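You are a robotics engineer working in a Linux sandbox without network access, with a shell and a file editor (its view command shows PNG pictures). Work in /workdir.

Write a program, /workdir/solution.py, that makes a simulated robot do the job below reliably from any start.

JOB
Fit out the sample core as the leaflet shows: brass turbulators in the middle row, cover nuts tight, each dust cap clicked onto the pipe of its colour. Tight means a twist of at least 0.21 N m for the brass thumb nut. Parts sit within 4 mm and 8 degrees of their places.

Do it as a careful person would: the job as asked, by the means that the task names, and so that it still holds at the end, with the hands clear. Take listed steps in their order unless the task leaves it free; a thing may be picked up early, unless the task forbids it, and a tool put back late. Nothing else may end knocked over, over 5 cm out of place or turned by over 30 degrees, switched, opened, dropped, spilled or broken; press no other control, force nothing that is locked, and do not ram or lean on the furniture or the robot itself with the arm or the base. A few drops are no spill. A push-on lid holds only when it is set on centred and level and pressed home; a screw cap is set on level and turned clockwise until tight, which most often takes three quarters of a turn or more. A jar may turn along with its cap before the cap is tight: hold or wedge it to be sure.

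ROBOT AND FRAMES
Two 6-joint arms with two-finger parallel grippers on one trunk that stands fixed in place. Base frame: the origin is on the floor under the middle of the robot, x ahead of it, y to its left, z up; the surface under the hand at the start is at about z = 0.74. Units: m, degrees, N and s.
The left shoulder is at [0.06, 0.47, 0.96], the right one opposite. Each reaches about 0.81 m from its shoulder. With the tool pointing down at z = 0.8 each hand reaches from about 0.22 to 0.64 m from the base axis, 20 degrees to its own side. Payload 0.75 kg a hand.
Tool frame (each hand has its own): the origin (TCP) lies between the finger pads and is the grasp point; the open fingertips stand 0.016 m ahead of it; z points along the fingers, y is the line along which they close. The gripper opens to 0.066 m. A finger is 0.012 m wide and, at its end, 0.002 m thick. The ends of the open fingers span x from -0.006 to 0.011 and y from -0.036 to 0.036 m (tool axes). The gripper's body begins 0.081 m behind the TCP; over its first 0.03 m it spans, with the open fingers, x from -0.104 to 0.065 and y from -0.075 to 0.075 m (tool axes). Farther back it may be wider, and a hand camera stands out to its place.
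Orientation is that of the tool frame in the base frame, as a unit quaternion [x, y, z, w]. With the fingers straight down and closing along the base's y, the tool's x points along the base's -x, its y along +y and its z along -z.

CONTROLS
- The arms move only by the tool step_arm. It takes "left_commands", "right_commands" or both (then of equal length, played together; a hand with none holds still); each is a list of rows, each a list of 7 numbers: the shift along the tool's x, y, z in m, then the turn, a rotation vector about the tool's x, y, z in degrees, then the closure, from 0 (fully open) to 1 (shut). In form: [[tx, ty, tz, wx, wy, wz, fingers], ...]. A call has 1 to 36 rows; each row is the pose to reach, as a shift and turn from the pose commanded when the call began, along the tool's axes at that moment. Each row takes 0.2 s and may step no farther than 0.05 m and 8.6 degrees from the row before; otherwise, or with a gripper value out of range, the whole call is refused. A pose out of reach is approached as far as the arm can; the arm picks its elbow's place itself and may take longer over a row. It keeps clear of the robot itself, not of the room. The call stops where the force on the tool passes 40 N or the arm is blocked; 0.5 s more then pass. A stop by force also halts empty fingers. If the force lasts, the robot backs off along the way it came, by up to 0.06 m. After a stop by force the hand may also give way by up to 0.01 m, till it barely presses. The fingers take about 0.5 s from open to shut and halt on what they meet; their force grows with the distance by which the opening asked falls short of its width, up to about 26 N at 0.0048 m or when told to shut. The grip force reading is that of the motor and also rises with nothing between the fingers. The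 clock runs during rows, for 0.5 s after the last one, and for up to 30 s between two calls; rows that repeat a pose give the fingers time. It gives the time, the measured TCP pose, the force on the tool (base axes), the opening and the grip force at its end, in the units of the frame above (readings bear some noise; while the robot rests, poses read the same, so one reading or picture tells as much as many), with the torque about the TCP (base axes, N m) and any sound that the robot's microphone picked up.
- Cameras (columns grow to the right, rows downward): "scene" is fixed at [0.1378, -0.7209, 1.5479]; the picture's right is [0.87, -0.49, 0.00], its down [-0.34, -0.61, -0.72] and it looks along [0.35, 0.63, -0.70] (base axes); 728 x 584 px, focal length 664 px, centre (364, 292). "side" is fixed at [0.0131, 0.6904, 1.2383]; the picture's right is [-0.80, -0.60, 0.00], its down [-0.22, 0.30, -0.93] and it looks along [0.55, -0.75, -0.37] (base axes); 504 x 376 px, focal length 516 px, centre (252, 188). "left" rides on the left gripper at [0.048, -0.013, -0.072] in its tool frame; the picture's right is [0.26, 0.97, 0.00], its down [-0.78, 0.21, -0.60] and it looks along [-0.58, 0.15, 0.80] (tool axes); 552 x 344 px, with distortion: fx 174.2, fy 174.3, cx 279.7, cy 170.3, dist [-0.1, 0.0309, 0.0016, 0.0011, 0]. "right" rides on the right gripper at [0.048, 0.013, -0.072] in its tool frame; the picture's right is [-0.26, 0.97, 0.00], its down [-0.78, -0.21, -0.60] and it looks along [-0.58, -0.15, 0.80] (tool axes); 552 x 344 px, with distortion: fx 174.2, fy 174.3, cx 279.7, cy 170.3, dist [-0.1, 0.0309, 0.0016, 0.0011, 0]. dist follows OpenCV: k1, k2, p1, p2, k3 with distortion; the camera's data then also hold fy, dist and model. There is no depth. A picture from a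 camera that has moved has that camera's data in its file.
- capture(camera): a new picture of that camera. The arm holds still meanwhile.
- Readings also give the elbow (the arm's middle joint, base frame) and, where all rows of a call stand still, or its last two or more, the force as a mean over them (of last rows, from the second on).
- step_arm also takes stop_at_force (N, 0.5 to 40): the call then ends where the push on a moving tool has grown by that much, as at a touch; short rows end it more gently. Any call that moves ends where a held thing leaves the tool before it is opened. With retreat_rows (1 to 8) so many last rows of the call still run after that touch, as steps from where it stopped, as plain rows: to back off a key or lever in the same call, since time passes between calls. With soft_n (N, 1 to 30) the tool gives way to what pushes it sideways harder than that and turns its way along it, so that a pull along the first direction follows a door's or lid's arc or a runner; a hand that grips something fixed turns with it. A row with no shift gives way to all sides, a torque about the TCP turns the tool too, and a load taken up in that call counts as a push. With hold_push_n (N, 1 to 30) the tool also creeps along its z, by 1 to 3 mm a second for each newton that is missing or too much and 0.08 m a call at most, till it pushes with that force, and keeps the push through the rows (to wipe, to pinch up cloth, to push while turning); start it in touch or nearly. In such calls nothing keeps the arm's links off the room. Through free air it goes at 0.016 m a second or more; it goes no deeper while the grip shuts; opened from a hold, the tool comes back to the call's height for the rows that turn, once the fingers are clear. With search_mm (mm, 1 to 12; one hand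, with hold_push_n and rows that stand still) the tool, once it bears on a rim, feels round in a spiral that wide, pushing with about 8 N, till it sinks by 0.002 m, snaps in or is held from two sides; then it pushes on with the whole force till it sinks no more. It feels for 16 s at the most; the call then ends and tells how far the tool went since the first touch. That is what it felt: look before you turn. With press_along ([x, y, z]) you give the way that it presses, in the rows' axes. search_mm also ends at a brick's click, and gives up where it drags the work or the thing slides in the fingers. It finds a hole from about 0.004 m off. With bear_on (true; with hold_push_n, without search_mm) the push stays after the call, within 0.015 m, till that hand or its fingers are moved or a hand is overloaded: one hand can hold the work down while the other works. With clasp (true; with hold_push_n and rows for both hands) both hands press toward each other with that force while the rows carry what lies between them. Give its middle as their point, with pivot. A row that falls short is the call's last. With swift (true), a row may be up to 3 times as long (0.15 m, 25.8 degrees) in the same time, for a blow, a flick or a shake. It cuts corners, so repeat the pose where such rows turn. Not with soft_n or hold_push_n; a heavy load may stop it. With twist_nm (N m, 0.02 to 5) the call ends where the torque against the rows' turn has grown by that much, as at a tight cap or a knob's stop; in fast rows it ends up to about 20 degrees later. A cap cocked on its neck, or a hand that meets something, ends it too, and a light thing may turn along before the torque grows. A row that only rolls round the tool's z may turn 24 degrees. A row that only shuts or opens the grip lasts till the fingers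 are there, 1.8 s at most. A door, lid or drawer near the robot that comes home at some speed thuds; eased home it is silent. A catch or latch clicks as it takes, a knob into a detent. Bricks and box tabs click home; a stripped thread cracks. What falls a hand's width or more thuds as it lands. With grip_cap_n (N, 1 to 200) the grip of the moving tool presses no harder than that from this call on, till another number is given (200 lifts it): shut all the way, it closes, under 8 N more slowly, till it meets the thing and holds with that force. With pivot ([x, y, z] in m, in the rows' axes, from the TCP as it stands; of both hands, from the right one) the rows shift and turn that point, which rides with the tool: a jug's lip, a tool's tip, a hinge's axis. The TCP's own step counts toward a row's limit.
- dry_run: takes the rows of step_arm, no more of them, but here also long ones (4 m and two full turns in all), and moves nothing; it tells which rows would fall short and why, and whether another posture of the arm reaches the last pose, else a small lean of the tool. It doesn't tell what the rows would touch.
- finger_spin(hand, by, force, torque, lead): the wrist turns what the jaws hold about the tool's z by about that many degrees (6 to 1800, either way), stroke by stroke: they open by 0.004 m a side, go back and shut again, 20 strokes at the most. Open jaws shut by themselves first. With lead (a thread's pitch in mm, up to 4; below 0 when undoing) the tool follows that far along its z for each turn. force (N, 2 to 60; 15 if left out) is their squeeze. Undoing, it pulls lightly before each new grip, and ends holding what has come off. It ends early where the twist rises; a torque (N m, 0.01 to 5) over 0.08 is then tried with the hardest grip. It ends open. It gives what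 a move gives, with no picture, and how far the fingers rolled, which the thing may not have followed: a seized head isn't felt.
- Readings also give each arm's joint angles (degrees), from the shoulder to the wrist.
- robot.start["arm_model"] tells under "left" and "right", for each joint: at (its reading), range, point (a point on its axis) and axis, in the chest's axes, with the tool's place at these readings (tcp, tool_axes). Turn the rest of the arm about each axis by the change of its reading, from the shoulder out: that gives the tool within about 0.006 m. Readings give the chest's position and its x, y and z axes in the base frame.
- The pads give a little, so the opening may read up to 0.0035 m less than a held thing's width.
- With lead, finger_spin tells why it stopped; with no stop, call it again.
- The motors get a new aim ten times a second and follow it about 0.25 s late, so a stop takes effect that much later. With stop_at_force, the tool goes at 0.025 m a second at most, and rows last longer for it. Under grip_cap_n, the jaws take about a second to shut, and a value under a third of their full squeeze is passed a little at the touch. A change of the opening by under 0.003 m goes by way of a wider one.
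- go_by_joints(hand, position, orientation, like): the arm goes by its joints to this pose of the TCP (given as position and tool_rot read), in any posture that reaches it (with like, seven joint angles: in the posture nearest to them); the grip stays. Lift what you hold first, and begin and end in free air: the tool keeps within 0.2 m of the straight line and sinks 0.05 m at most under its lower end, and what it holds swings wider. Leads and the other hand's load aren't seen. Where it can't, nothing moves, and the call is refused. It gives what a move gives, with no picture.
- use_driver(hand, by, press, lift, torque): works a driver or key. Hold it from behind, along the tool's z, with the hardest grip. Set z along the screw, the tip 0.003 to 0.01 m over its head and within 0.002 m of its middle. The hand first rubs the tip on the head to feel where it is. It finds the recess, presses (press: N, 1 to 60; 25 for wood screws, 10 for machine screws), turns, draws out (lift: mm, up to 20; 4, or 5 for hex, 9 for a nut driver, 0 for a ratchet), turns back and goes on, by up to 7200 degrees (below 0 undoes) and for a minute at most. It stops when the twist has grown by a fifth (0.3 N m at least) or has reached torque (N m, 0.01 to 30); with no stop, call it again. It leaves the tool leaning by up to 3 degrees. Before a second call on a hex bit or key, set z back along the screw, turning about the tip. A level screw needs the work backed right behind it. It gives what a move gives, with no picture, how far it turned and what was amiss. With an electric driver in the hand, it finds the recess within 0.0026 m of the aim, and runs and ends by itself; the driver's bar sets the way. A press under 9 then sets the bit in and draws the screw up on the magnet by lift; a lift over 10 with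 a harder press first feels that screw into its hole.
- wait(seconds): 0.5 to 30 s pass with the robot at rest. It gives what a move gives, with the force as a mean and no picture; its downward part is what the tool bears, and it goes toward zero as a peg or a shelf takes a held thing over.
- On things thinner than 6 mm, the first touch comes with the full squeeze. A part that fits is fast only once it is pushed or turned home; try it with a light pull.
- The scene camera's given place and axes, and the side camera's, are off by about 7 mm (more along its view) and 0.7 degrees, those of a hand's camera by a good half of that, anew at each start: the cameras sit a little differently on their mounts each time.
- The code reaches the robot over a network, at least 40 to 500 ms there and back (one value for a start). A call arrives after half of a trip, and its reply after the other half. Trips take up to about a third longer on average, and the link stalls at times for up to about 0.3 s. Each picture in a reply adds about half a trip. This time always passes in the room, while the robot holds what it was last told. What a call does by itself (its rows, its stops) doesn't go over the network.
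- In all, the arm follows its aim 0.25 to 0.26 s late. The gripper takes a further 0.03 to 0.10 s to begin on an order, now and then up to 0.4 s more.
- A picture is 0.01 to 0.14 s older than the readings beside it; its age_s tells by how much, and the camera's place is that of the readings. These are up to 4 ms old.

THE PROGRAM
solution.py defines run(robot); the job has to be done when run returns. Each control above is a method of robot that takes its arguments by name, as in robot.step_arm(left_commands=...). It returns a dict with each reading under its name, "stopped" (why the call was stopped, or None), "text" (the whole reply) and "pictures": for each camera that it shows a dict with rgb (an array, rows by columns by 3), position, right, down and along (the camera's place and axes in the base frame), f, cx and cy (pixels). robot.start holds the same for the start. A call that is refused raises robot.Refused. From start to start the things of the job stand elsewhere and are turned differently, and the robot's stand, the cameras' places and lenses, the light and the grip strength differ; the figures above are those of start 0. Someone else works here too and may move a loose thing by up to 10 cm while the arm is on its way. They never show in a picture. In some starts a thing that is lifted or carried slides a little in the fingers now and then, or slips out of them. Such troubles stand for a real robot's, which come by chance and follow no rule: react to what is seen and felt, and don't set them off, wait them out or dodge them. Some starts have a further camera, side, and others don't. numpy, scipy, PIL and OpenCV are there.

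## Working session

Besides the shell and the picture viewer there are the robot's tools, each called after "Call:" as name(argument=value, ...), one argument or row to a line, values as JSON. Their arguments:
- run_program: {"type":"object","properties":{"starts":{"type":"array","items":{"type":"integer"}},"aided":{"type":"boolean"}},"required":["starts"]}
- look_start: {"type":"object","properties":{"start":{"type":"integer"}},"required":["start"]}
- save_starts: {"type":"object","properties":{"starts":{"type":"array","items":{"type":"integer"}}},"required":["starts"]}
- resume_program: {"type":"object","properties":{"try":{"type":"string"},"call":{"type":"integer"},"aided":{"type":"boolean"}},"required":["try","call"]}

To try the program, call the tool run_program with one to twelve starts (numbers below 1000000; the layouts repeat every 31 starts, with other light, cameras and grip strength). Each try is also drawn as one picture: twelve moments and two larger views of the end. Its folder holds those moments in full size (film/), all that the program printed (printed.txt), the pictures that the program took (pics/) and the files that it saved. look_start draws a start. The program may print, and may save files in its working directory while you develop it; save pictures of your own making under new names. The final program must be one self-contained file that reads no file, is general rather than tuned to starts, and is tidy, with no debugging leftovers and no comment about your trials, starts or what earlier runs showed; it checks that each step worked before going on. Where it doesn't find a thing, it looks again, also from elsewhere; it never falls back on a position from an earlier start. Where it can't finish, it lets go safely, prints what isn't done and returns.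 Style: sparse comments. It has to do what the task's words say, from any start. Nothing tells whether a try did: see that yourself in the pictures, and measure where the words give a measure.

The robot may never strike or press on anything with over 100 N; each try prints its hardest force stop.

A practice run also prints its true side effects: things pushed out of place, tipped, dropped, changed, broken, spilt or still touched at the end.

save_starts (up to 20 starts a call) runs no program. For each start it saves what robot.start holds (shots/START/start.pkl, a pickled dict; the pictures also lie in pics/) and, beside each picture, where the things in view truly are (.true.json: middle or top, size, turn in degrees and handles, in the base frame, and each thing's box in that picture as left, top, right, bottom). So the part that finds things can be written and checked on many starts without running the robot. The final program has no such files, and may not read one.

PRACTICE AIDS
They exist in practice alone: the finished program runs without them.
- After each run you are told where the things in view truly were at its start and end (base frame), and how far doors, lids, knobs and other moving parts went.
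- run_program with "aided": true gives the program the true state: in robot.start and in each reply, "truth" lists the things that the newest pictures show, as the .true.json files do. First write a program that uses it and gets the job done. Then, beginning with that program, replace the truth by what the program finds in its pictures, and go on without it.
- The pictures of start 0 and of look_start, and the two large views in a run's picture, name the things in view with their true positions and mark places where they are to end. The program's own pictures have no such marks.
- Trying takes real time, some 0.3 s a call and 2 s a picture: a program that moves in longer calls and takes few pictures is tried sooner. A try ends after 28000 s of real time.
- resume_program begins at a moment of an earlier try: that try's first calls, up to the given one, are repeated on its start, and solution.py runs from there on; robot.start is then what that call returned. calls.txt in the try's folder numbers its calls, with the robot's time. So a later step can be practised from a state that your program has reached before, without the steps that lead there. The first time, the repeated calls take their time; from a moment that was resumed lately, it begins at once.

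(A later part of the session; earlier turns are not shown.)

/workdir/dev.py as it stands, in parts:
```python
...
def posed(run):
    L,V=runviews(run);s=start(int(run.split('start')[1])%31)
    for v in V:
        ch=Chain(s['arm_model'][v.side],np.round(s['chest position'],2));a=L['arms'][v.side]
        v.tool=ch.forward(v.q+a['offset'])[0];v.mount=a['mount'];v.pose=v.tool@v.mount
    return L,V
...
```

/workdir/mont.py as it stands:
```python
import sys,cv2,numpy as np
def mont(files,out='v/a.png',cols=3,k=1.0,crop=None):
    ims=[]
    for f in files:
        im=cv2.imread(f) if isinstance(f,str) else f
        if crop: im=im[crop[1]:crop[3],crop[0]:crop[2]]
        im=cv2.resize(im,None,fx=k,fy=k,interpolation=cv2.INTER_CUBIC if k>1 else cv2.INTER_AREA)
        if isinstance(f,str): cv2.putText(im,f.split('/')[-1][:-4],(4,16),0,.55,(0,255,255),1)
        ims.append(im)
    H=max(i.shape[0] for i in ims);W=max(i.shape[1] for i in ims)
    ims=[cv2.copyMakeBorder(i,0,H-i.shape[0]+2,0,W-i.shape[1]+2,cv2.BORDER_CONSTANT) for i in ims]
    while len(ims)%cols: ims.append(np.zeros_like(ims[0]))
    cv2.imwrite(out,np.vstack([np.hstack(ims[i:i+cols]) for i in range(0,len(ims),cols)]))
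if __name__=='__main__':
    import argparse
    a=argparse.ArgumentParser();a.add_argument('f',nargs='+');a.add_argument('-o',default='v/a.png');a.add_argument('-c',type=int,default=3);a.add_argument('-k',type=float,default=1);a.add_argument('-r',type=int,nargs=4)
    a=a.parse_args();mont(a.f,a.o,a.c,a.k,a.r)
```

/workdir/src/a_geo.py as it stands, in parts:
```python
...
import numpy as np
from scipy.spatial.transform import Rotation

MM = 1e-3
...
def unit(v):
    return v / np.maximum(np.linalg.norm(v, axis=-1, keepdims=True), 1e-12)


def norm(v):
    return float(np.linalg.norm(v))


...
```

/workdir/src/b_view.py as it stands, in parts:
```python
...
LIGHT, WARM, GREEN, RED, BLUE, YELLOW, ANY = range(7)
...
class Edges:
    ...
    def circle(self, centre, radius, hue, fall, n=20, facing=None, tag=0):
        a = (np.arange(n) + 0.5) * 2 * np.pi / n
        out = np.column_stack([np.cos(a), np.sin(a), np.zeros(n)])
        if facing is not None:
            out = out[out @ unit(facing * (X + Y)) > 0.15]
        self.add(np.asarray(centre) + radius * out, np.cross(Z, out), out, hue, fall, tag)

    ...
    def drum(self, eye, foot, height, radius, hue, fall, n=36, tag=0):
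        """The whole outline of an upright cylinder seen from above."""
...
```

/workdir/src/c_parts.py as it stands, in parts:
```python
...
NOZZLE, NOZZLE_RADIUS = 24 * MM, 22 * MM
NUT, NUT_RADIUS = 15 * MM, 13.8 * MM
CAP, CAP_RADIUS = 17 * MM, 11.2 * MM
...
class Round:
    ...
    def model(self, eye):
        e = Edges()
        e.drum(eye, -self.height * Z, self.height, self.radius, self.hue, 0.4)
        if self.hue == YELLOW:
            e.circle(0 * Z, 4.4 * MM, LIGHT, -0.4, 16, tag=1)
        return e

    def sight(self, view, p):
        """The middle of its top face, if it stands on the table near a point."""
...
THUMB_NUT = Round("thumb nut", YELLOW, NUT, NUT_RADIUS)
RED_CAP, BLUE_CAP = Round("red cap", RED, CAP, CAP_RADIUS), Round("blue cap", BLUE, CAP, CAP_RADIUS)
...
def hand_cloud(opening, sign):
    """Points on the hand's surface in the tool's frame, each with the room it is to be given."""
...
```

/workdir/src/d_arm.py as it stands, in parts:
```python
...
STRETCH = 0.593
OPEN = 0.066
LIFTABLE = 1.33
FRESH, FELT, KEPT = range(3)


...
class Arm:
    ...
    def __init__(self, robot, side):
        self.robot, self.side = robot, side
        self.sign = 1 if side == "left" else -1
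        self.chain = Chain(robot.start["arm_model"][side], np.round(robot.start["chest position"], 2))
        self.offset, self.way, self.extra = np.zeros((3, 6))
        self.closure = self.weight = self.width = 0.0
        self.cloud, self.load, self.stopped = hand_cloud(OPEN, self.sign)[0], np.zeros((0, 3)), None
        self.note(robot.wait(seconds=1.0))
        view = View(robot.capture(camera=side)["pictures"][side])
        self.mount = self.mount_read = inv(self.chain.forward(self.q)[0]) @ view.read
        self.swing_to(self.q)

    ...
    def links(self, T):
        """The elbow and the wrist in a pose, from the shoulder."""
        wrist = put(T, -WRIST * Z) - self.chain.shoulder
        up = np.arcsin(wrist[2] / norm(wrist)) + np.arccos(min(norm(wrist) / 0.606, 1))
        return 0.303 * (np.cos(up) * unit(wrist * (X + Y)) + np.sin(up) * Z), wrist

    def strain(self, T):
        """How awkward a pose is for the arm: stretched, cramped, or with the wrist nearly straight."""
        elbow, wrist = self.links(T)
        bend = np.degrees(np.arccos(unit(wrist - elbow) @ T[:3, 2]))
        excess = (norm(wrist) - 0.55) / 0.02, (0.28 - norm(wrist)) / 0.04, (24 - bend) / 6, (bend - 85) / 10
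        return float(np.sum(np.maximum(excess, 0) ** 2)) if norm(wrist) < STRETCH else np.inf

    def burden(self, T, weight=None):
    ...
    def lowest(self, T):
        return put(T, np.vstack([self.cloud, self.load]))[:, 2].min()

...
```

```bash
cd /workdir && cat src/g_plates.py src/h_small.py
```

```text
# ---------------------------------------------------------------- gasket and cover

LYING = np.array([1, 1, 0.3, 0.1, 0.1, 1])


def tip_grip(point, azimuth, lean, depth):
    """The tool's pose with the pads over a point and the fingertips this far below it."""
    return flat(point - (depth + TIP_GAP) * Z, azimuth) @ tab_grip(lean)


class Plate:
    """A part that goes over the two studs; its frame is in its top face, with the holes on y."""

    def __init__(self, bench):
        self.bench, self.arm = bench, bench.right
        self.T = self.held = None
        self.holes = np.array(STUDS) - self.thick * Z
        self.underside = np.array([(x, y, -self.thick) for x in np.linspace(-0.061, 0.061, 9)
                                   for y in np.linspace(-0.1, 0.1, 15)])

    def fit_lying(self, view, places):
        fits = [refine(view, self.model, inv(view.pose) @ T, sigmas(4 * MM, 2 * DEG) * LYING) for T in places]
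        fit = max(fits, key=lambda f: f.count)
        return levelled(view.pose @ fit.T) if fit.count > 90 and fit.share > 0.68 else None

    def find(self):
        guess = put(self.bench.core, self.near) * (X + Y) + self.rest * Z if self.T is None else self.T[:3, 3]
        for shift, distance in ((0, 0.26), (-0.08 * Y, 0.3), (0.08 * Y, 0.3), (-0.08 * X, 0.33), (0.08 * X, 0.33)):
            view = self.bench.regard(self.arm, guess + shift, distance)
            T = self.fit_lying(view, scan(view, self.model, guess, (0.2, 0.2), np.arange(-90, 90, 4) * DEG, keep=3))
            if T is not None:
                self.T = flat([*T[:2, 3], self.rest], wrap(yaw_of(T), np.pi))
                return
        raise Trouble("the %s is not in sight" % self.name)

    def drawn_in(self, T):
        """The shift toward the shoulder after which the arm can raise the part."""
        inward = -heading(self.arm.bearing(T[:3, 3]))
        return next(s * inward for s in np.arange(0, 0.4, 0.01)
                    if self.arm.burden(shifted(T, s * inward), self.weight) < LIFTABLE or not self.weight)

    def plan(self):
        arm, place = self.arm, self.bench.core @ frame(self.seat * Z)
        options = [(np.inf, None)]
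        for cost, grip in self.grips():
            T = self.T @ grip
            cost += arm.strain(T) + arm.strain(shifted(place @ grip, (STUD + 0.012) * Z))
            if cost < np.inf:
                near = shifted(T, self.drawn_in(T))
                cost += arm.strain(near) + 0.3 * arm.strain(shifted(near, 0.1 * Z)) + apart(T, near, 0.05, 1)
                options.append((cost, grip))
        cost, grip = min(options, key=lambda option: option[0])
        if cost == np.inf:
            raise Trouble("the %s is out of reach" % self.name)
        return grip

    def draw_in(self):
        """Slides the held part nearer, along a free lane; to get there, the elbow lifts it aside."""
        arm, blocks, lanes = self.arm, self.bench.all_blocks(), []
        shift = self.drawn_in(arm.tool)
        for turn in np.arange(0, -45, -3) * DEG:
            swing = flat(arm.chain.shoulder, turn) @ frame(-arm.chain.shoulder)
            swept = [put(swing @ shifted(self.T, t * shift), self.underside) for t in np.linspace(0 if turn else 0.3, 1, 6)]
            lanes.append((min(gaps(np.vstack(swept) + 9 * MM * Z, blocks).min(), 7 * MM) + 0.002 * turn, turn, swing))
        _, turn, swing = max(lanes, key=lambda lane: lane[0])
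        down = arm.tool
        if turn:
            arm.weight, up = self.weight, arm.hoisted(down, 0.028)
            arm.go(up, pace=0.006)
            arm.follow([arm.q - t * np.eye(6)[0] for t in steps_to(-turn, 2 * DEG)], lag=KEPT)
            arm.weight = 0.0
            arm.go(swing @ down, pace=0.005)
        arm.go(swing @ shifted(down, shift), pace=0.008)

    def pick(self):
        arm = self.arm
        self.find()
        grip = self.plan()
        arm.travel(shifted(self.T @ grip, 0.05 * Z), FLOOR, self.width + 0.016)
        T = appears(arm.look(), self.model, self.T)
        if T is None:
            raise Slipped("the %s has moved" % self.name)
        self.T = levelled(T)
        arm.dock(self.T @ grip, [PINCH], np.array([30, 16, 6, 0]) * MM, 0.8 * MM, 2)
        self.held = arm.take(self.T, self.underside, self.width)
        if norm(self.drawn_in(arm.tool)):
            self.draw_in()
        arm.weight = self.weight
        arm.go(shifted(arm.tool, 0.05 * Z), pace=0.01)

    def in_hand(self):
        """How the part lies in the fingers now."""
        view, T, sigma = self.arm.look(), inv(self.arm.mount) @ self.held, sigmas(2 * MM, 2 * DEG)
        fit = refine(view, self.held_model, T, sigma, (6, 4, 3, 2, 1.5))
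        if fit.share < 0.65:
            moved = search(view, self.held_model, T, np.diag(sigma), 1.5 * MM)
            fit = max(fit, refine(view, self.held_model, moved, sigma, (3, 2, 1.5)), key=lambda f: f.count)
        return self.arm.mount @ fit.T if fit.share > 0.45 else self.held

    def depth(self):
        """How far the higher of the two holes has come down its stud."""
        return STUD - put(inv(self.bench.core) @ self.arm.tool @ self.in_hand(), self.holes)[:, 2].max() - self.hollow

    def at_depth(self, depth, wobble=np.eye(4)):
        return self.bench.core @ frame((STUD + self.thick - self.hollow - depth) * Z) @ wobble @ inv(self.held)

    def thread(self):
        """Lowers the part over the studs, circling lightly and ever wider while it rests on them."""
        arm = self.arm
        for heights, within in ((np.arange(self.hollow + 13 * MM, 8 * MM, -5 * MM), MM), (np.array([6, 4, 2]) * MM, 0.5 * MM)):
            self.held = self.in_hand()
            arm.dock(self.at_depth(0), put(self.held, self.holes), heights, within, 2)
        turns = np.linspace(0, 4 * np.pi, 21)
        for n, radius in enumerate(np.array([0, 2, 3, 4, 5, 6, 7]) * MM):
            depth = (5 + n) * MM
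            arm.go(*[self.at_depth(depth, flat(size * heading(a + n), 5 * size * np.sin((1.5 + n % 2) * a)))
                     for a, size in zip(turns, radius * np.sin(turns / 4) ** 2) if radius or not a], pace=0.003, lag=KEPT)
            if self.depth() > 4.2 * MM:
                arm.go(self.at_depth(self.release), pace=0.004, lag=KEPT)
                if self.depth() > self.release - 7 * MM:
                    return
        raise Trouble("the %s does not go over the studs" % self.name)

    def fit(self):
        arm = self.arm
        self.pick()
        self.held = self.in_hand()
        over = self.at_depth(-0.02 - self.hollow)
        arm.travel(shifted(over, 0.01 * Z - 0.2 * Y - 0.03 * X), over[2, 3] - arm.tool[2, 3] + arm.lowest(arm.tool))
        arm.go(shifted(over, -2 * MM * heading(arm.bearing(over[:3, 3]))), pace=0.025)
        self.thread()
        arm.let_go(self.width + 0.008, 0.05)


class Gasket(Plate):
    name, near, rest, weight = "gasket", np.array([-0.09, -0.28, 0]), TABLE + STAND + GASKET, 0.0
    thick = seat = GASKET
    width = HALF_SHEET[1] - HALF_WINDOW[1]
    model = held_model = staticmethod(gasket_model)
    hollow, release = 0.0, 22 * MM

    def grips(self):
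        for along in np.array([0, -12, -24, -36]) * MM:
            for lean in np.arange(0, 53, 3) * DEG:
                yield ((along / 0.03) ** 2 + (lean / (40 * DEG)) ** 2,
                       tip_grip(np.array([along, self.width / 2 - HALF_SHEET[1], 0]), 0, lean, 7 * MM))

    def fit(self):
        super().fit()
        self.bench.standing.append(block(self.T, (0.069, 0.057), -GASKET))


class Cover(Plate):
    name, near, rest, weight = "cover", np.array([0.12, -0.28, 0]), TABLE + COVER, 0.45
    thick, seat = COVER, GASKET + COVER
    width = 2 * NOZZLE_RADIUS
    model = staticmethod(cover_model)
    held_model = staticmethod(functools.partial(cover_model, hue=ANY))
    hollow, release = 20.5 * MM, 16 * MM

    def grips(self):
        for azimuth in np.arange(-10, 81, 5) * DEG:
            for lean in np.arange(15, 59, 3) * DEG:
                yield (lean / (40 * DEG)) ** 2, tip_grip(5 * MM * heading(azimuth) * np.sin(lean), azimuth, lean, -5 * MM)

    def fit(self):
        super().fit()
        top = self.bench.core @ frame(self.seat * Z)
        self.bench.standing += [block(top, HALF_COVER, 0), block(top, (0, 0), NOZZLE, NOZZLE_RADIUS)]
        self.bench.floor = top[2, 3] + NOZZLE + 0.014


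# ---------------------------------------------------------------- nuts and caps

PAD = np.array([2.5 * MM, 0, 10 * MM])
LEANS = [float(lean) for lean in np.arange(6, 58, 3) * DEG]
PITCH = 1.25 * MM


@functools.cache
def side_grip(lean, depth):
    """The tool's pose on an upright round thing, in the frame of its top face, with the fingertips this far down it."""
    T = tab_grip(lean)
    return frame(-(T[:3, :3] @ PAD) * (X + Y) + (T[2, 3] - TIP_GAP - depth) * Z, T[:3, :3])


class Fitting:
    """A nut or a cap on its way from the table to the top of a post; its frame is in its top face."""

    def __init__(self, bench, kind, post):
        self.bench, self.kind, self.post = bench, kind, post
        self.top = put(bench.core, post)
        self.wide = 2 * kind.radius + 0.014
        self.arm = self.held = None

    def grip(self, lean):
        return side_grip(lean, self.depth)

    def face(self, arm, p, lean):
        return arm.face(p, self.grip(lean), self.bench.all_blocks(p), lambda _: self.wide)

    def pick(self, arm, p, lean, azimuth):
        self.arm, bench = arm, self.bench
        bench.call_on(arm)
        arm.travel(flat(p + 0.04 * Z, azimuth) @ self.grip(lean), bench.floor, self.wide)
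        bench.lying = [(kind, q) for kind, q in bench.lying if q is not p]
        p = self.kind.sight(arm.look(), p)
        if p is None:
            raise Slipped("the %s has moved" % self.kind.name)
        arm.dock(flat(p, azimuth) @ self.grip(lean), [PAD], np.array([26, 14, 5, 0]) * MM, 0.8 * MM, 2)
        self.held = arm.take(flat(p, azimuth), [-self.kind.height * Z], 2 * self.kind.radius - MM)
        self.held[1, 3] = 0
        arm.go(shifted(arm.tool, 0.04 * Z), pace=0.012, hold=0)

    def hover(self, p, azimuth):
        """Brings the held part over a point, and makes sure how it lies in the fingers."""
        arm = self.arm
        arm.travel(self.over(p + 0.025 * Z, azimuth), self.bench.floor)
        view, T = arm.look(), inv(arm.mount) @ self.held
        sigma = np.r_[2 * MM, 0.4 * MM, 2 * MM, 0.5 * DEG, 2 * DEG, 1e-3]
        fits = [refine(view, self.kind.model, start, sigma)
                for start in (T, search(view, self.kind.model, T, np.diag(1.5 * sigma), MM, 200))]
        self.held = arm.mount @ max(fits, key=lambda fit: fit.count + 5 * (fit is fits[0])).T
        view.hide(put(inv(arm.mount) @ self.held, self.kind.rims), 2)
        return view

    def over(self, p, azimuth):
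        """The tool's pose that stands the held part on a point."""
        return flat(p + self.kind.height * Z, azimuth) @ inv(self.held)

    def hand_on(self, giver, taker, p):
        """Moves the part to a free place on the table that both arms reach."""
        blocks = self.bench.all_blocks(p)
        places = np.array([(x, y, p[2]) for x in np.arange(0.26, 0.46, 0.02) for y in np.arange(-0.12, 0.13, 0.02)])
        room = gaps(places - 0.1 * Z, blocks, False)
        far = [max(norm((place - arm.chain.shoulder)[:2]) for arm in (giver, taker)) for place in places]
        place = places[np.argmax(np.minimum(room, 0.08) - 0.5 * np.maximum(far, 0.57))]
        plans = [(self.face(giver, p, lean), giver.face(place, self.grip(lean), blocks, lambda _: self.wide), lean)
                 for lean in LEANS]
        (first, pick), (second, put_down), lean = min(plans, key=lambda plan: plan[0][0] + plan[1][0])
        if first + second == np.inf:
            raise Trouble("the %s is out of reach" % self.kind.name)
        self.pick(giver, p, lean, pick)
        foot = place - self.kind.height * Z
        self.hover(foot, put_down)
        giver.dock(self.over(foot, put_down), [PAD], np.array([14, 6, 1, -2.5]) * MM, 3 * MM, 0)
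        giver.let_go(self.wide, 0.04)
        self.bench.lying.append((self.kind, place))

    def fetch(self):
        """Picks the part up with the arm and the lean that suit its place, and gives the azimuth to begin with."""
        ends = {(arm, lean): self.way_on(arm, lean) for arm in self.bench.arms for lean in LEANS}
        (taker, _), (least, _) = min(ends.items(), key=lambda item: item[1][0])
        if least == np.inf:
            raise Trouble("the place of the %s is out of reach" % self.kind.name)
        for handed in (False, True):
            parts = self.bench.find_round(self.kind)
            plans = [(cost + first, arm, p, lean, pick, azimuth) for (arm, lean), (cost, azimuth) in ends.items()
                     if cost < least + 8 for p in parts for first, pick in [self.face(arm, p, lean)]]
            cost, *plan, azimuth = min(plans, key=lambda plan: plan[0])
            if cost < least + 10 or handed and cost < np.inf:
                self.pick(*plan)
                return azimuth
            giver = next(arm for arm in self.bench.arms if arm is not taker)
            self.hand_on(giver, taker, min(parts, key=lambda p: abs(p[1])))
        raise Trouble("the %s is out of reach" % self.kind.name)

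    def approach(self, azimuth):
        """Lowers the held part until it all but touches the post."""
        seat = frame((GASKET + COVER) * Z)
        cover = appears(self.hover(self.top, azimuth), covered_model, self.bench.core @ seat)
        if cover is not None:
            self.top = put(cover @ inv(seat), self.post)
        self.arm.dock(self.over(self.top, azimuth), put(self.held, [-self.kind.height * Z]),
                      np.array([15, 9, 5, 2.5]) * MM, 0.4 * MM, 3)

    def height(self):
        """How far the held part's foot is above the post's top."""
        return put(self.arm.tool @ self.held, -self.kind.height * Z)[2] - self.top[2]


class Nut(Fitting):
    depth = 10 * MM

    def arc(self, arm, lean):
        """The azimuths through which the hand can swing about the stud, clockwise."""
        blocks, runs = self.bench.all_blocks(), [[]]
        for azimuth in arm.bearing(self.top) + np.arange(66, -67, -6) * DEG:
            T = flat(self.top + 6 * MM * Z, azimuth) @ self.grip(lean)
            if arm.strain(shifted(T, 0.012 * Z)) < 3.3 and arm.crowding(T, self.wide, blocks) < 1:
                runs[-1].append(azimuth)
            else:
                runs.append([])
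        return max(runs, key=len)

    def way_on(self, arm, lean):
        arc = self.arc(arm, lean)
        return (200 / len(arc) + (lean / (40 * DEG)) ** 2, arc) if len(arc) > 6 else (np.inf, None)

    def swing(self, arc, lean, sunk, **options):
        self.arm.follow(self.arm.joints([flat(self.top + (NUT - sunk) * Z, a) @ self.grip(lean) for a in arc]), **options)

    def fit(self):
        arc = self.fetch()
        arm = self.arm
        self.approach(arc[0])
        arm.go(self.over(self.top - 5 * MM * Z, arc[0]), pace=0.003, lag=KEPT)
        arm.follow(arm.joints([self.over(self.top - 5 * MM * Z, azimuth) for azimuth in arc]))
        self.note('first')
        arm.let_go(self.wide - 0.003)
        lean = min(LEANS, key=lambda lean: self.way_on(arm, lean)[0])
        turned, arc = arc[0] - arc[-1], self.arc(arm, lean)
        while turned < 9.5 * 2 * np.pi:
            sunk = min(PITCH * turned / (2 * np.pi), STUD - GASKET - COVER)
            self.swing(arc[::-1], lean, sunk + MM, closure=1 - (self.wide - 0.003) / OPEN)
            arm.grip(0, rows=3)
            self.note('gripped')
            self.swing(arc, lean, sunk, hold=1)
            turned += arc[0] - arc[-1]
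            self.note('stroke %.0f' % (turned / DEG))
            arm.grip(self.wide - 0.003, rows=2)
        arm.let_go(self.wide, 0.04)


class Cap(Fitting):
    depth = 9 * MM

    def way_on(self, arm, lean):
        cost, azimuth = self.face(arm, self.top + 4 * MM * Z, lean)
        return cost + (lean / (35 * DEG)) ** 2, azimuth

    def fit(self):
        azimuth = self.fetch()
        arm = self.arm
        self.approach(azimuth)
        for depth in (3, 8, 13, 18, 24, 32, 42):
            arm.go(self.over(self.top - depth * MM * Z, azimuth), pace=0.003, lag=KEPT)
            self.note('press %d' % depth)
            if 'click' in arm.reply['text']:
                break
        arm.go(self.over(self.top + self.height() * Z, azimuth), pace=0.006)
        arm.let_go(self.wide - 0.004, 0.05)
```

```bash
cd /workdir && cat x11.py x12.py x15.py dev.py; ls runs
```

```text
_mv=Turbulators.move
def mv(s,arm,a,b,plan):
    H=s.slots+s.tubes;PR('MOVE',arm.side,H.index(a),H.index(b)-12,a.metal,'%.1f'%plan[0],np.array(plan[1:])/DEG,'skew %.0f'%(wrap(plan[2]-a.yaw,np.pi)/DEG));_mv(s,arm,a,b,plan)
Turbulators.move=mv
_ih=Turbulators.in_hand
def ih(s,arm,held,d):
    h=_ih(s,arm,held,d);PR('INHAND',None if h is None else (put(inv(held)@h,-BLADE*Z)+BLADE*Z)*1e3,'%.2f'%_CL[-1],'op %.1f'%(arm.opening*1e3));_LOG[-1].update(held=held);return h
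Turbulators.in_hand=ih
_CL=[];_match=match
def match(*a):
    r=_match(*a);_CL.append(r[1]);return r
_rt=Turbulators.read_tab
def rt(s,v,h,a):
    n=len(_CL);r=_rt(s,v,h,a);PR('TAB',s.tubes.index(h),r,'%.2f'%max(_CL[n:]),'off %.1f'%(wrap(h.yaw-s.along,np.pi)/DEG));return r
Turbulators.read_tab=rt
def body(robot):
    B=Bench(robot);L,R=B.arms
    B.calibrate(R);B.calibrate(L)
    PR('core',untwist(B.core)/sigmas(MM,DEG))
    T=Turbulators(B);PR('rack',untwist(B.rack)/sigmas(MM,DEG),[h.metal for h in T.slots])
    try: T.run()
    finally:
        B.busy.look();robot.capture(camera='scene')
    for d,sw,le in((.2,0,25),(.2,35,35)): B.regard(L,B.core[:3,3],d,sw*DEG,le*DEG)
    B.park(L)
run=_wrap(body)
def TR(rb,name='nut'):
    return [(np.round(np.array(t['centre'])*1e3).astype(int).tolist(),t['yaw'],t['tilt']) for t in (rb.truth or []) if name in t['name']]
_ih=Plate.in_hand
def ih(s):
    held=s.held;h=_ih(s);a=s.arm;_LOG[-1].update(held=h,name=s.name)
    W=inv(s.bench.core)@a.tool@h
    PR('INHAND',s.name,untwist(inv(held)@h)/sigmas(MM,DEG),_FT[-1].count,'%.2f'%_FT[-1].share,'holes',(put(W,s.holes)-STUDS-(STUD-s.hollow)*Z).ravel()*1e3,'op %.1f'%(a.opening*1e3));return h
Plate.in_hand=ih
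_FT=[];_refine=refine
def refine(*a,**k):
    f=_refine(*a,**k);_FT.append(f);return f
_pl=Plate.plan
def pl(s):
    g=_pl(s);PR('PLAN',s.name,untwist(s.T)/sigmas(MM,DEG),g[:3,3]*1e3,'lean %.0f az %.0f'%(np.degrees(np.arccos(-g[2,2])),np.degrees(np.arctan2(-g[0,1],g[1,1]))),'draw',s.drawn_in(s.T@g));return g
Plate.plan=pl
_appears=appears
def appears(v,m,T,*a):
    r=_appears(v,m,T,*a);PR('APPEARS',None if r is None else untwist(inv(T)@r)/sigmas(MM,DEG),_FT[-1].count,'%.2f'%_FT[-1].share);_LOG[-1].update(app=(getattr(m,'__name__',''),_FT[-1].T));return r
_fp=Fitting.pick
def fp(s,arm,p,lean,az):
    PR('PICK',s.kind.name,arm.side,p*1e3,'lean %.0f az %.0f'%(lean/DEG,az/DEG));_fp(s,arm,p,lean,az)
Fitting.pick=fp
_fh=Fitting.hover
def fh(s,p,az):
    h=s.held;v=_fh(s,p,az);_LOG[-1].update(held=s.held,name=s.kind.name);PR('HOVER',p*1e3,'az %.0f'%(az/DEG),untwist(inv(h)@s.held)/sigmas(MM,DEG),[(f.count,round(f.share,2)) for f in _FT[-2:]]);return v
Fitting.hover=fh
_fa=Fitting.approach
def fa(s,az):
    _fa(s,az);s.note('docked')
Fitting.approach=fa
def fn(s,w):
    a=s.arm;r=a.reply
    if a.robot.truth is not None and w!='gripped':a.look()
    PR('NOTE',w,(put(a.tool@s.held,-s.kind.height*Z)-s.top)*1e3,'op %.1f'%(a.opening*1e3),'F',a.force,'M',r[a.side+'_moment'],'lag',(a.aim-a.q)[3:]/DEG,[t for t in TR(a.robot,s.kind.name.split()[-1]) if t[0][2]>790 and abs(t[0][1]-s.top[1]*1e3)<40])
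Fitting.note=fn
def body(robot):
    B=Bench(robot);L,R=B.arms
    B.calibrate(R);B.calibrate(L);B.find_rack()
    PR('core',untwist(B.core)/sigmas(MM,DEG))
    PR(B.find_rounds([THUMB_NUT,THUMB_NUT,RED_CAP,BLUE_CAP]),[(k.name,p*1e3) for k,p in B.lying])
    for P in(Gasket,Cover): B.persist(P(B).fit)
    for s in STUDS[::-1]: B.persist(Nut(B,THUMB_NUT,s+STUD*Z).fit)
    for k,p in zip((RED_CAP,BLUE_CAP),PIPES):
        B.persist(Cap(B,k,p).fit);B.regard(B.busy,put(B.core,p),.16)
    B.park(B.busy)
run=_wrap(body)
import pickle,json,glob,os,sys,time
import numpy as np,cv2
from mont import mont
np.set_printoptions(precision=2,suppress=True,linewidth=220)
for _f in sorted(glob.glob('/workdir/src/[a-y]_*.py')): exec(compile(open(_f).read(),_f,'exec'))
def start(s): return pickle.load(open(f'/workdir/shots/{s}/start.pkl','rb'))
def truth(s):
    T={}
    for c in ('scene','side','left','right'):
        for t in json.load(open(f'/workdir/shots/{s}/pics/000_{c}.true.json'))['things']: T[(t['name'],tuple(t['centre']))]=t
    return list(T.values())
def draw(view,items,k=2,gamma=.8,crop=None):
    im=(255*(view.rgb[...,::-1]/255.)**gamma).astype(np.uint8)
    im=cv2.resize(im,None,fx=k,fy=k,interpolation=cv2.INTER_CUBIC)
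    for model,T in items:
        e=edges_of(model,T);t,a,st,sh=find_edges(view,T,e,1.5);uv=view.project(put(T,e.P));m=np.abs(np.sum((t-uv)*a,1))
        for u,s,h,d in zip(uv,st,sh,m):
            if np.abs(u).max()<2000: cv2.circle(im,tuple(int(x*16) for x in (u+.5)*k-.5),14,(0,255,0) if s>.25 and d<.9 else (0,0,255) if h else (255,128,0),-1,cv2.LINE_AA,4)
    return im if crop is None else im[int(crop[1]*k):int(crop[3]*k),int(crop[0]*k):int(crop[2]*k)]
def runviews(run):
    L=pickle.load(open(f'/workdir/runs/{run}/log.pkl','rb'))
    fs=[f for f in sorted(glob.glob(f'/workdir/runs/{run}/pics/*.png'),key=lambda f:int(os.path.basename(f).split('_')[0])) if not os.path.basename(f).startswith('000') and f.endswith(('left.png','right.png'))]
    V=[]
    for f,p in zip(fs[-len(L['pics']):],L['pics']):
        r=p['read'];v=View(dict(rgb=cv2.imread(f)[...,::-1],position=r[:3,3],right=r[:3,0],down=r[:3,1],along=r[:3,2],f=p['f'][0],fy=p['f'][1],cx=p['c'][0]+.5,cy=p['c'][1]+.5,dist=p['dist']))
        v.pose=p['pose'];v.file=f
        for k in('n','side','q','tool','mount','opening','truth'): setattr(v,k,p[k])
        v.log=p
        for side in(-1,1):
            for hull in FINGER_HULLS: v.hide(put(inv(v.mount),filled(finger_points(v.opening,side,hull))))
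        V.append(v)
    return L,V
def zoom(v,p,half=40,k=6,gamma=.8,items=()):
    u=v.project(put(inv(v.pose),p));h=np.broadcast_to(half,2);x=int(np.clip(u[0]-h[0],0,v.size[0]-2*h[0]));y=int(np.clip(u[1]-h[1],0,v.size[1]-2*h[1]))
    return draw(v,items,k,gamma,(x,y,x+2*h[0],y+2*h[1]))
def posed(run):
    L,V=runviews(run);s=start(int(run.split('start')[1])%31)
    for v in V:
        ch=Chain(s['arm_model'][v.side],np.round(s['chest position'],2));a=L['arms'][v.side]
        v.tool=ch.forward(v.q+a['offset'])[0];v.mount=a['mount'];v.pose=v.tool@v.mount
    return L,V
def measure(make,th,sig,items,reaches=(4,3,2,1.5,1.5),slack=(.3*MM,.06*DEG)):
    """items: (view, place of the model in the room); th shared"""
    th=np.array(th,float);th0=th.copy();n=len(th);T0=[inv(v.pose)@P for v,P in items];Ts=list(T0);sig=np.maximum(np.broadcast_to(sig,n),1e-8)
    for reach in reaches:
        H=np.diag(sig**-2.);g=-(th-th0)/sig**2;loc=[];al=[]
        for (v,_),T,P0 in zip(items,Ts,T0):
            eye=inv(T)[:3,3];e=make(th)(eye).done();t,a,st,sh=find_edges(v,T,e,reach)
            f=lambda P,T:np.sum((v.project(put(T,P))-t)*a,1)
            r=f(e.P,T);Jt=[]
            for d in np.eye(n)*1e-7:
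                P=make(th+d)(eye).done().P;Jt.append((f(P,T)-r)/1e-7 if len(P)==len(r) else r*0)
            Jt=np.column_stack(Jt);Jp=np.column_stack([(f(e.P,twist(d)@T)-r)/1e-6 for d in np.eye(6)*1e-6])
            w=st/(1+(r/(.4*reach))**2)**2/.4**2;W=sigmas(*slack)**-2
            A=Jp.T@(Jp*w[:,None])+np.diag(W);B=Jp.T@(Jt*w[:,None]);gp=-Jp.T@(w*r)-W*untwist(T@inv(P0));Ai=np.linalg.inv(A)
            H=H+Jt.T@(Jt*w[:,None])-B.T@Ai@B;g=g-Jt.T@(w*r)-B.T@Ai@gp;loc.append((Ai,B,gp));al+=list(np.abs(r[st>.25]))
        d=np.linalg.solve(H,g);th=th+d;Ts=[twist(Ai@(gp-B@d))@T for T,(Ai,B,gp) in zip(Ts,loc)]
    return th,Ts,(round(np.median(al),2),len(al)),np.sqrt(np.diag(np.linalg.inv(H)))
def plan(v,T,half,step=.25*MM,gamma=.8):
    li,seen,g=v.plan_view(inv(v.pose)@T,half,step)
    return np.ascontiguousarray((255*np.clip(li,0,1)**(gamma/2.2)).astype(np.uint8)[::-1,::-1,::-1])
003_start0
004_start0
004_start2
004_start9
005_start0
005_start13
005_start2
005_start9
006_start21
006_start4
006_start9
007_start0
007_start2
007_start9
008_start0
009_start0
010_start0
010_start9
011_start0
011_start9
012_start0
013_start0
014_start0
015_start0
016_start0
017_start0
018_start0
018_start16
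018_start4
018_start8
019_start4
019_start8
020_start4
020_start8
021_start0
021_start4
022_start0
022_start6
023_start6
024_start6
025_start0
025_start6
026_start14
026_start25
026_start4
027_start13
027_start24
027_start25
028_start13
028_start24
028_start25
029_start25
```

View /workdir/start0/pics/000_scene.png

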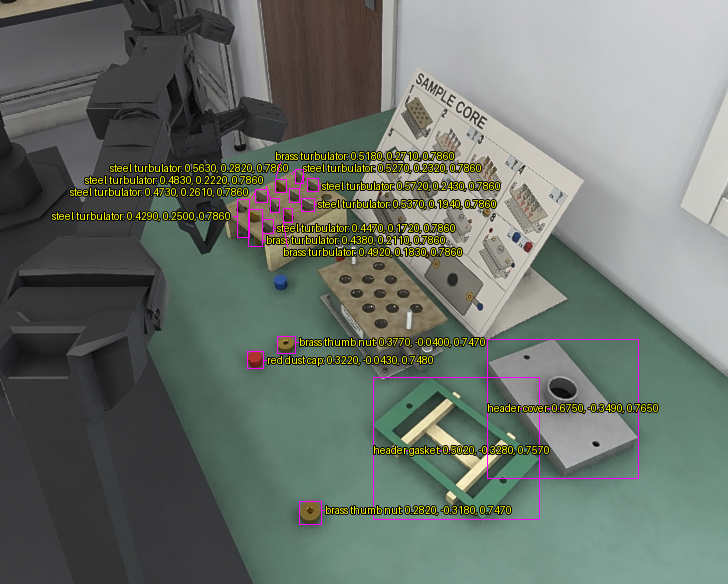

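```bash
cd /workdir && cat x16.py; grep -v ' mv ' runs/029_start25/log.txt | cut -c1-260 | head -60
```

```text
def body(robot):
    B=Bench(robot);L,R=B.arms
    B.call_on(L);B.park(L)
    seen=set()
    for arm,lean,turn in((L,10,0),(L,39,0),(L,39,-40),(R,10,0)):
        PR(arm.side,lean,turn)
        for x in np.arange(.10,.33,.03):
            row=''
            for y in np.arange(-.2,.31,.05)*arm.sign:
                p=np.array([x,y,.755]);T=flat(p,arm.bearing(p)+turn*DEG*arm.sign)@side_grip(float(lean*DEG),.01)
                if arm.stretch(T)>.59: row+=' ';continue
                A=arm.chain.forward(arm.aim)[0]
                rows=[(untwist(inv(A)@P)/sigmas(1,DEG)).tolist()+[0] for P in(shifted(T,.12*Z),T)]
                t=robot.r.dry_run(**{arm.side+'_commands':rows})['text'];k=''.join(c for c in t if not c.isdigit())[:120]
                if k not in seen: seen.add(k);PR(x,y,t[:400])
                row+='B' if 'body' in t or 'itself' in t else 's' if 'short' in t and 'no row' not in t.lower() else '.'
            PR('%.2f'%x,row)
run=_wrap(body)
[8] left 10 0
[8] 0.1 -0.15000000000000002 left hand would fall short: row 2 (row 2: the arm would meet the robot's body; short by 0.092 m and 0.0 degrees; no clear posture reaches the last pose from here)
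[8] 0.10  BBBBBBBBBB
[8] 0.13  BBBBBBBBBB
[8] 0.16   BBBBBBBBB
[8] 0.19   BBBBBBBBB
[8] 0.22   BBBBBBBBB
[8] 0.25 0.2999999999999999 every row is in reach
[8] 0.25   BBBBBBBB.
[8] 0.28   .........
[8] 0.31   .........
[8] left 39 0
[8] 0.1 0.2999999999999999 left hand would fall short: row 1, 2 (row 1: the arm would meet the robot's body; short by 0.045 m and 10.0 degrees; no clear posture reaches the last pose from here)
[8] 0.10 BBBBBBBBBBB
[8] 0.13 BBBBBBBBBBB
[8] 0.16 BBBBBBBBBBB
[8] 0.19 BBBBBBBBBBB
[8] 0.22 BBBBBBBBBBB
[8] 0.25 BBBBBBBBBBB
[8] 0.28 .....BBBBBB
[8] 0.31 ...........
[8] left 39 -40
[8] 0.10 BBBBBBBBBBB
[8] 0.13 BBBBBBBBBBB
[8] 0.16 BBBBBBBBBBB
[8] 0.19  BBBBBBBBBB
[8] 0.22  BBBBBBBBBB
[8] 0.25  ........BB
[8] 0.28  ..........
[8] 0.31  ..........
[8] right 10 0
[8] 0.1 0.15000000000000002 right hand would fall short: row 2 (row 2: the arm would meet the robot's body; short by 0.094 m and 0.0 degrees; no clear posture reaches the last pose from here)
[8] 0.10  BBBBBBBBBB
[8] 0.13  BBBBBBBBBB
[8] 0.16   BBBBBBBBB
[8] 0.19   BBBBBBBBB
[8] 0.22   BBBBBBBBB
[8] 0.25   BBBBBBBB.
[8] 0.28   .........
[8] 0.31   .........
```

View /workdir/start0/pics/000_side.png

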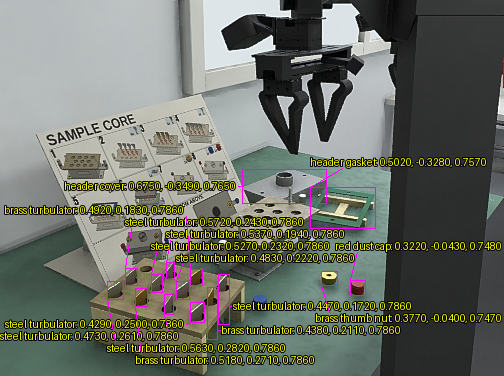

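```bash
cd /workdir && for r in 028_start24 028_start25; do echo $r; grep -E 'NOTE|PICK|>>' runs/$r/log.txt | grep -v gripped | sed -e 's/  */ /g' -e 's/\[ /[/g' | awk 'NR<=5 || /stroke (19|2[0-9])[0-9][0-9] /' | cut -c1-200 | head -36; done
```

```text
028_start24
[126] PICK thumb nut right [430.59 -214.07 755.02] lean 6 az 35
[145] NOTE docked [0.19 -0.02 1.36] op 26.2 F [8.3 4.6 -1.5] M [-0.04, 0.11, -0.04] lag [-0.1 -0.36 0.12] [([536, -204, 857], -6.0, 1)]
[148] NOTE first [-0.27 -1. -1.87] op 26.1 F [-12.7 -9. 3.1] M [0.13, -0.03, 0.04] lag [0.02 0.2 0.25] [([535, -205, 854], -140.0, 0)]
[153] NOTE stroke 264 [-0.11 -1.58 0.31] op 27.0 F [-7.8 -7. 1. ] M [0.11, 0.04, 0.07] lag [0.11 0.16 0.28] [([535, -205, 854], 89.0, 0)]
[158] NOTE stroke 396 [0.16 -1.69 -0.2 ] op 26.7 F [-10.8 -7.9 -0.5] M [0.19, -0.13, 0.06] lag [0.11 0.1 0.32] [([535, -205, 854], -47.0, 0)]
[218] NOTE stroke 1980 [-0.54 -0.93 -7.54] op 27.0 F [-9. -6.5 -2.2] M [-0.12, 0.03, 0.04] lag [-0.04 0.54 0.44] [([535, -205, 848], 148.0, 0)]
[223] NOTE stroke 2112 [0.01 -1.87 -7.89] op 26.3 F [-9.8 -7.8 -0.4] M [0.24, -0.15, 0.07] lag [0.03 0.41 0.36] [([535, -205, 848], 12.0, 0)]
[228] NOTE stroke 2244 [0.56 -1.91 -7.49] op 26.9 F [-7.7 -7.4 -1.1] M [0.09, -0.1, 0.28] lag [0.17 0.74 0.98] [([535, -205, 847], -30.0, 0)]
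[233] NOTE stroke 2376 [0.01 -1.43 -7.98] op 26.8 F [-8.5 -7. 0. ] M [0.02, -0.17, 0.28] lag [0.08 0.52 1.52] [([535, -205, 847], -31.0, 0)]
[238] NOTE stroke 2508 [1.14 -2.39 -8.42] op 26.7 F [-8.6 -7.9 0.1] M [0.09, -0.07, 0.28] lag [0.22 0.85 1.39] [([535, -205, 847], -32.0, 0)]
[243] NOTE stroke 2640 [0.09 -1.86 -9.44] op 27.0 F [-9.1 -8. -1. ] M [0.09, -0.07, 0.3] lag [0.15 0.59 1.27] [([535, -205, 847], -32.0, 0)]
[248] NOTE stroke 2772 [0.77 -2.4 -9.33] op 26.6 F [-9.4 -7. -1.4] M [0.14, -0.13, 0.3] lag [0.14 0.59 1.19] [([535, -205, 847], -33.0, 0)]
[253] NOTE stroke 2904 [0.22 -1.81 -10.05] op 27.0 F [-10.6 -8.4 -0.7] M [0.24, -0.1, 0.27] lag [0.18 0.36 0.92] [([535, -205, 847], -34.0, 0)]
[383] NOTE stroke 1944 [0.82 -0.6 -7.81] op 26.3 F [-9.2 -13.1 0.6] M [0.17, 0.07, 0.07] lag [-0.11 0.89 -0.25] [([535, -35, 848], 96.0, 0)]
[388] NOTE stroke 2052 [0.7 -0.38 -9.25] op 26.6 F [-8.1 -11.9 0.3] M [0.17, 0.06, 0.08] lag [-0.01 0.91 -0.52] [([535, -35, 848], -17.0, 0)]
[393] NOTE stroke 2160 [1.59 -0.79 -9.7 ] op 27.2 F [-7.1 -12.2 -0.5] M [0.1, 0.04, 0.34] lag [-0.1 1.08 0.68] [([535, -35, 847], -98.0, 0)]
[398] NOTE stroke 2268 [1.03 -0.76 -8.69] op 26.9 F [-7.6 -10.6 -0.5] M [0.04, -0.01, 0.33] lag [-0.01 1.06 0.48] [([535, -35, 847], -99.0, 0)]
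[403] NOTE stroke 2376 [1.81 -1. -8.87] op 27.0 F [-8.5 -12.5 -0.3] M [0.12, -0.12, 0.36] lag [-0.14 0.73 0.7 ] [([535, -35, 847], -100.0, 0)]
[408] NOTE stroke 2484 [2.07 -0.72 -9.22] op 27.0 F [-8.3 -11.7 0.1] M [0.16, -0.04, 0.42] lag [-0.04 1.16 0.87] [([535, -35, 847], -100.0, 0)]
[413] NOTE stroke 2592 [1.39 -0.86 -9.93] op 26.8 F [-7.8 -11.5 1. ] M [0.15, -0.01, 0.42] lag [0.08 1.38 0.64] [([535, -35, 847], -101.0, 0)]
[418] NOTE stroke 2700 [1.82 -0.96 -9.79] op 26.6 F [-6.6 -11.2 -0.5] M [0.01, 0.02, 0.38] lag [-0.03 1.19 0.8 ] [([535, -35, 847], -101.0, 0)]
[423] NOTE stroke 2808 [1.33 -0.8 -10.55] op 26.5 F [-7.7 -12.5 -0.4] M [0.06, -0.05, 0.47] lag [-0.21 1. 0.87] [([535, -35, 847], -102.0, 0)]
[428] NOTE stroke 2916 [2.26 -0.82 -9.8 ] op 27.0 F [-6.4 -11.6 0.2] M [0.14, -0.03, 0.44] lag [0.03 1.2 0.69] [([535, -35, 847], -102.0, 0)]
028_start25
[69] >> step_arm stopped in row 8 (right hand): the held thing left the tool; the commanded pose is now the measured one ['stopped in row 8 (right hand): the held thing left the tool; the commanded po
[143] PICK thumb nut right [282.4 -88.68 754.98] lean 9 az 60
[161] NOTE docked [-0.94 0.81 1.17] op 26.4 F [12.3 9.1 -0.7] M [-0.1, 0.11, 0.04] lag [0.05 0.08 0.16] [([535, -105, 856], -92.0, 4)]
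[164] NOTE first [2.7 -2.29 -1.36] op 26.4 F [-12.4 -12.7 1.3] M [0.03, -0.01, 0.07] lag [0.14 -0.25 0.49] [([535, -105, 854], 137.0, 0)]
[169] NOTE stroke 264 [3.42 -3.37 -1.87] op 27.1 F [-10.1 -11.5 0.8] M [0.2, -0.16, 0.06] lag [-0.07 -0.66 0.49] [([535, -105, 854], 4.0, 0)]
[234] NOTE stroke 1980 [4.34 -4.05 -8.3 ] op 26.3 F [-10.5 -12.8 0.6] M [0.26, -0.21, 0.07] lag [0.21 0.01 0.16] [([535, -105, 848], 49.0, 0)]
[239] NOTE stroke 2112 [4.07 -3.8 -9.03] op 27.0 F [-12.6 -12.8 -1.3] M [0.25, -0.08, 0.08] lag [0.05 -0.05 0.6 ] [([535, -105, 847], -83.0, 0)]
[244] NOTE stroke 2244 [9.91 -6.97 -8.63] op 26.0 F [-4.6 -11.3 -0.7] M [0.3, -0.22, 0.28] lag [0.37 0. 0.81] [([535, -105, 847], -108.0, 0)]
[249] NOTE stroke 2376 [13.45 -8.49 -7.44] op 23.0 F [-2.1 -9.7 -2.4] M [0.29, -0.28, 0.15] lag [0.82 0.62 0.49] [([535, -105, 847], -112.0, 0)]
[254] NOTE stroke 2508 [14.87 -9.37 -8.26] op 21.0 F [-1.5 -10.7 -0.5] M [0.25, -0.3, 0.08] lag [0.73 0.33 0.42] [([535, -105, 847], -113.0, 0)]
[259] NOTE stroke 2640 [15.04 -9.76 -9.33] op 21.5 F [-1.1 -11. -0.1] M [0.25, -0.26, 0.08] lag [0.76 0.48 0.34] [([535, -105, 847], -113.0, 0)]
[264] NOTE stroke 2772 [15.12 -9.59 -9.64] op 21.7 F [1.8 -7.7 0.2] M [0.27, -0.21, 0.05] lag [0.77 0.77 0.31] [([535, -105, 847], -114.0, 0)]
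[269] NOTE stroke 2904 [14.79 -9.16 -9.65] op 22.4 F [2.5 -6.5 -0.1] M [0.26, -0.24, 0.17] lag [0.63 0.9 0.67] [([535, -105, 847], -114.0, 0)]
```

```bash
cd /workdir && ls runs/028_start24; cat runs/028_start24/printed.txt | tail -30 | cut -c1-400; python - <<'E'
import json
for t in json.load(open('/workdir/shots/0/pics/000_scene.true.json'))['things'][-8:]: print(t)
E
```

```text
calls.txt
film
film.png
log.pkl
log.txt
pics
printed.txt
solution.py
<run_path>.Trouble: a joint would pass its limit
{'name': 'brass turbulator', 'centre': [0.438, 0.211, 0.786], 'size': [0.028, 0.018, 0.08], 'yaw': -68.0, 'tilt': 0, 'foot_top_z': [0.746, 0.826], 'box': [248, 209, 262, 246]}
{'name': 'brass turbulator', 'centre': [0.492, 0.183, 0.786], 'size': [0.028, 0.018, 0.08], 'yaw': -86.0, 'tilt': 0, 'foot_top_z': [0.746, 0.826], 'box': [283, 208, 292, 222]}
{'name': 'brass turbulator', 'centre': [0.518, 0.271, 0.786], 'size': [0.028, 0.018, 0.08], 'yaw': -77.0, 'tilt': 0, 'foot_top_z': [0.746, 0.826], 'box': [275, 179, 286, 192]}
{'name': 'header gasket', 'centre': [0.502, -0.328, 0.757], 'size': [0.2, 0.124, 0.002], 'yaw': -75.0, 'tilt': 0, 'foot_top_z': [0.756, 0.758], 'box': [373, 377, 539, 519]}
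{'name': 'header cover', 'centre': [0.675, -0.349, 0.765], 'size': [0.2, 0.12, 0.05], 'yaw': -96.0, 'tilt': 0, 'foot_top_z': [0.74, 0.79], 'box': [487, 339, 638, 478]}
{'name': 'brass thumb nut', 'centre': [0.377, -0.04, 0.747], 'size': [0.028, 0.028, 0.015], 'yaw': -120.0, 'tilt': 0, 'foot_top_z': [0.74, 0.755], 'box': [277, 336, 295, 353]}
{'name': 'brass thumb nut', 'centre': [0.282, -0.318, 0.747], 'size': [0.028, 0.028, 0.015], 'yaw': -72.0, 'tilt': 0, 'foot_top_z': [0.74, 0.755], 'box': [299, 501, 321, 524]}
{'name': 'red dust cap', 'centre': [0.322, -0.043, 0.748], 'size': [0.023, 0.023, 0.017], 'yaw': -20.0, 'tilt': 0, 'foot_top_z': [0.74, 0.757], 'box': [247, 351, 263, 368]}
```

```bash
cd /workdir && python - <<'E'
import re
def sub(f,a,b,n=1):
    s=open(f).read(); assert s.count(a)>=1,(f,a); open(f,'w').write(s.replace(a,b) if n==0 else s.replace(a,b,n))
sub('src/a_geo.py','from scipy.spatial.transform import Rotation','from scipy.spatial import ConvexHull\nfrom scipy.spatial.transform import Rotation')
sub('src/d_arm.py','LIFTABLE = 1.33\n','LIFTABLE = 1.33\nTRUNK = 0.179\n')
sub('src/d_arm.py','''        self.cloud, self.load, self.stopped = hand_cloud(OPEN, self.sign)[0], np.zeros((0, 3)), None
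''','''        cloud = hand_cloud(OPEN, self.sign)[0]
        self.hull, self.load, self.stopped = cloud[ConvexHull(cloud).vertices], np.zeros((0, 3)), None
''')
sub('src/d_arm.py','np.vstack([self.cloud, self.load])','np.vstack([self.hull, self.load])')
sub('src/d_arm.py','''        """How awkward a pose is for the arm: stretched, cramped, or with the wrist nearly straight."""
        elbow, wrist = self.links(T)
        bend = np.degrees(np.arccos(unit(wrist - elbow) @ T[:3, 2]))
        excess = (norm(wrist) - 0.55) / 0.02, (0.28 - norm(wrist)) / 0.04, (24 - bend) / 6, (bend - 85) / 10
        return float(np.sum(np.maximum(excess, 0) ** 2)) if norm(wrist) < STRETCH else np.inf
''','''        """How awkward a pose is for the arm: stretched, cramped, near the trunk, or with the wrist nearly straight."""
        elbow, wrist = self.links(T)
        bend = np.degrees(np.arccos(unit(wrist - elbow) @ T[:3, 2]))
        slope = np.degrees(np.arcsin(elbow[2] / norm(elbow)))
        room = (self.hull @ T[0, :3]).min() + T[0, 3] - TRUNK
        if norm(wrist) > STRETCH or slope < 14 or room < 0:
            return np.inf
        excess = ((norm(wrist) - 0.55) / 0.02, (0.28 - norm(wrist)) / 0.04, (24 - bend) / 6, (bend - 85) / 10,
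                  (20 - slope) / 4, (0.02 - room) / 0.01)
        return float(np.sum(np.maximum(excess, 0) ** 2))
''')
sub('src/c_parts.py','NUT, NUT_RADIUS = 15 * MM, 13.8 * MM','NUT, KNURL, NUT_RADIUS = 15 * MM, 10.5 * MM, 13.6 * MM')
sub('src/c_parts.py','''        e.drum(eye, -self.height * Z, self.height, self.radius, self.hue, 0.4)
        if self.hue == YELLOW:
            e.circle(0 * Z, 4.4 * MM, LIGHT, -0.4, 16, tag=1)
        return e
''','''        wall = KNURL if self.hue == YELLOW else self.height
        e.drum(eye, -wall * Z, wall, self.radius, self.hue, 0.4)
        if self.hue == YELLOW:
            e.circle(0 * Z, 4.45 * MM, LIGHT, -0.4, 16, tag=1)
        return e
''')
E
cat > t50.py <<'E'
from dev import *
# how the rounds' sight does on all logged pictures near hover
for run in sys.argv[1:]:
    L,V=posed(run)
    log=open(f'runs/{run}/log.txt').read()
    import re
    for m in re.finditer(r'\[(\d+)\] PICK (thumb nut|red cap|blue cap) (\w+) \[([^\]]*)\] lean (\d+)',log):
        n=int(m[1]);kind={'thumb nut':THUMB_NUT,'red cap':RED_CAP,'blue cap':BLUE_CAP}[m[2]];p=np.array(m[4].split(),float)*MM
        vs=[v for v in V if v.n>n]
        if not vs: continue
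        v=vs[0];F=[];_r=refine
        def refine(*a,**k):
            f=_r(*a,**k);F.append(f);return f
        q=kind.sight(v,p);refine=_r
        print(run,n,m[2],m[5],None if q is None else (q-p)*1e3,F[-1].count,'%.2f'%F[-1].share)
E
python t50.py 028_start13 028_start24 028_start25 027_start24 027_start13
```

```text
Traceback (most recent call last):
  File "/workdir/t50.py", line 15, in <module>
    print(run,n,m[2],m[5],None if q is None else (q-p)*1e3,F[-1].count,'%.2f'%F[-1].share)
                                                           ~^^^^
IndexError: list index out of range
```

```bash
cd /workdir && sed -i 's/^from dev import \*/from dev import *\nimport dev/; s/F=\[\];_r=refine/F=[];_r=dev.refine/; s/        q=kind.sight(v,p);refine=_r/        dev.refine=refine;q=kind.sight(v,p);dev.refine=_r/' t50.py && python t50.py 028_start13 028_start24 028_start25 027_start24 027_start13
```

```text
028_start13 129 thumb nut 6 [-0.13 -1.59  0.03] 57 0.95
028_start13 280 thumb nut 48 [-1.65  1.21 -0.02] 53 0.91
028_start13 288 thumb nut 48 [-1.27  1.85 -0.03] 53 0.91
028_start13 296 thumb nut 48 [-0.97  2.11 -0.02] 53 0.91
028_start13 304 thumb nut 48 [-1.24  2.27 -0.03] 53 0.91
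028_start24 126 thumb nut 6 [-0.16  1.68  0.01] 57 0.98
028_start24 276 thumb nut 36 [-1.19  0.44  0.07] 59 0.98
028_start24 456 red cap 57 [-0.55 -2.39  0.08] 39 0.81
028_start25 143 thumb nut 9 [-1.44  0.13  0.03] 52 0.90
028_start25 292 thumb nut 15 [-1.06 -0.06 -0.04] 53 0.91
028_start25 310 thumb nut 39 None 0 0.00
```

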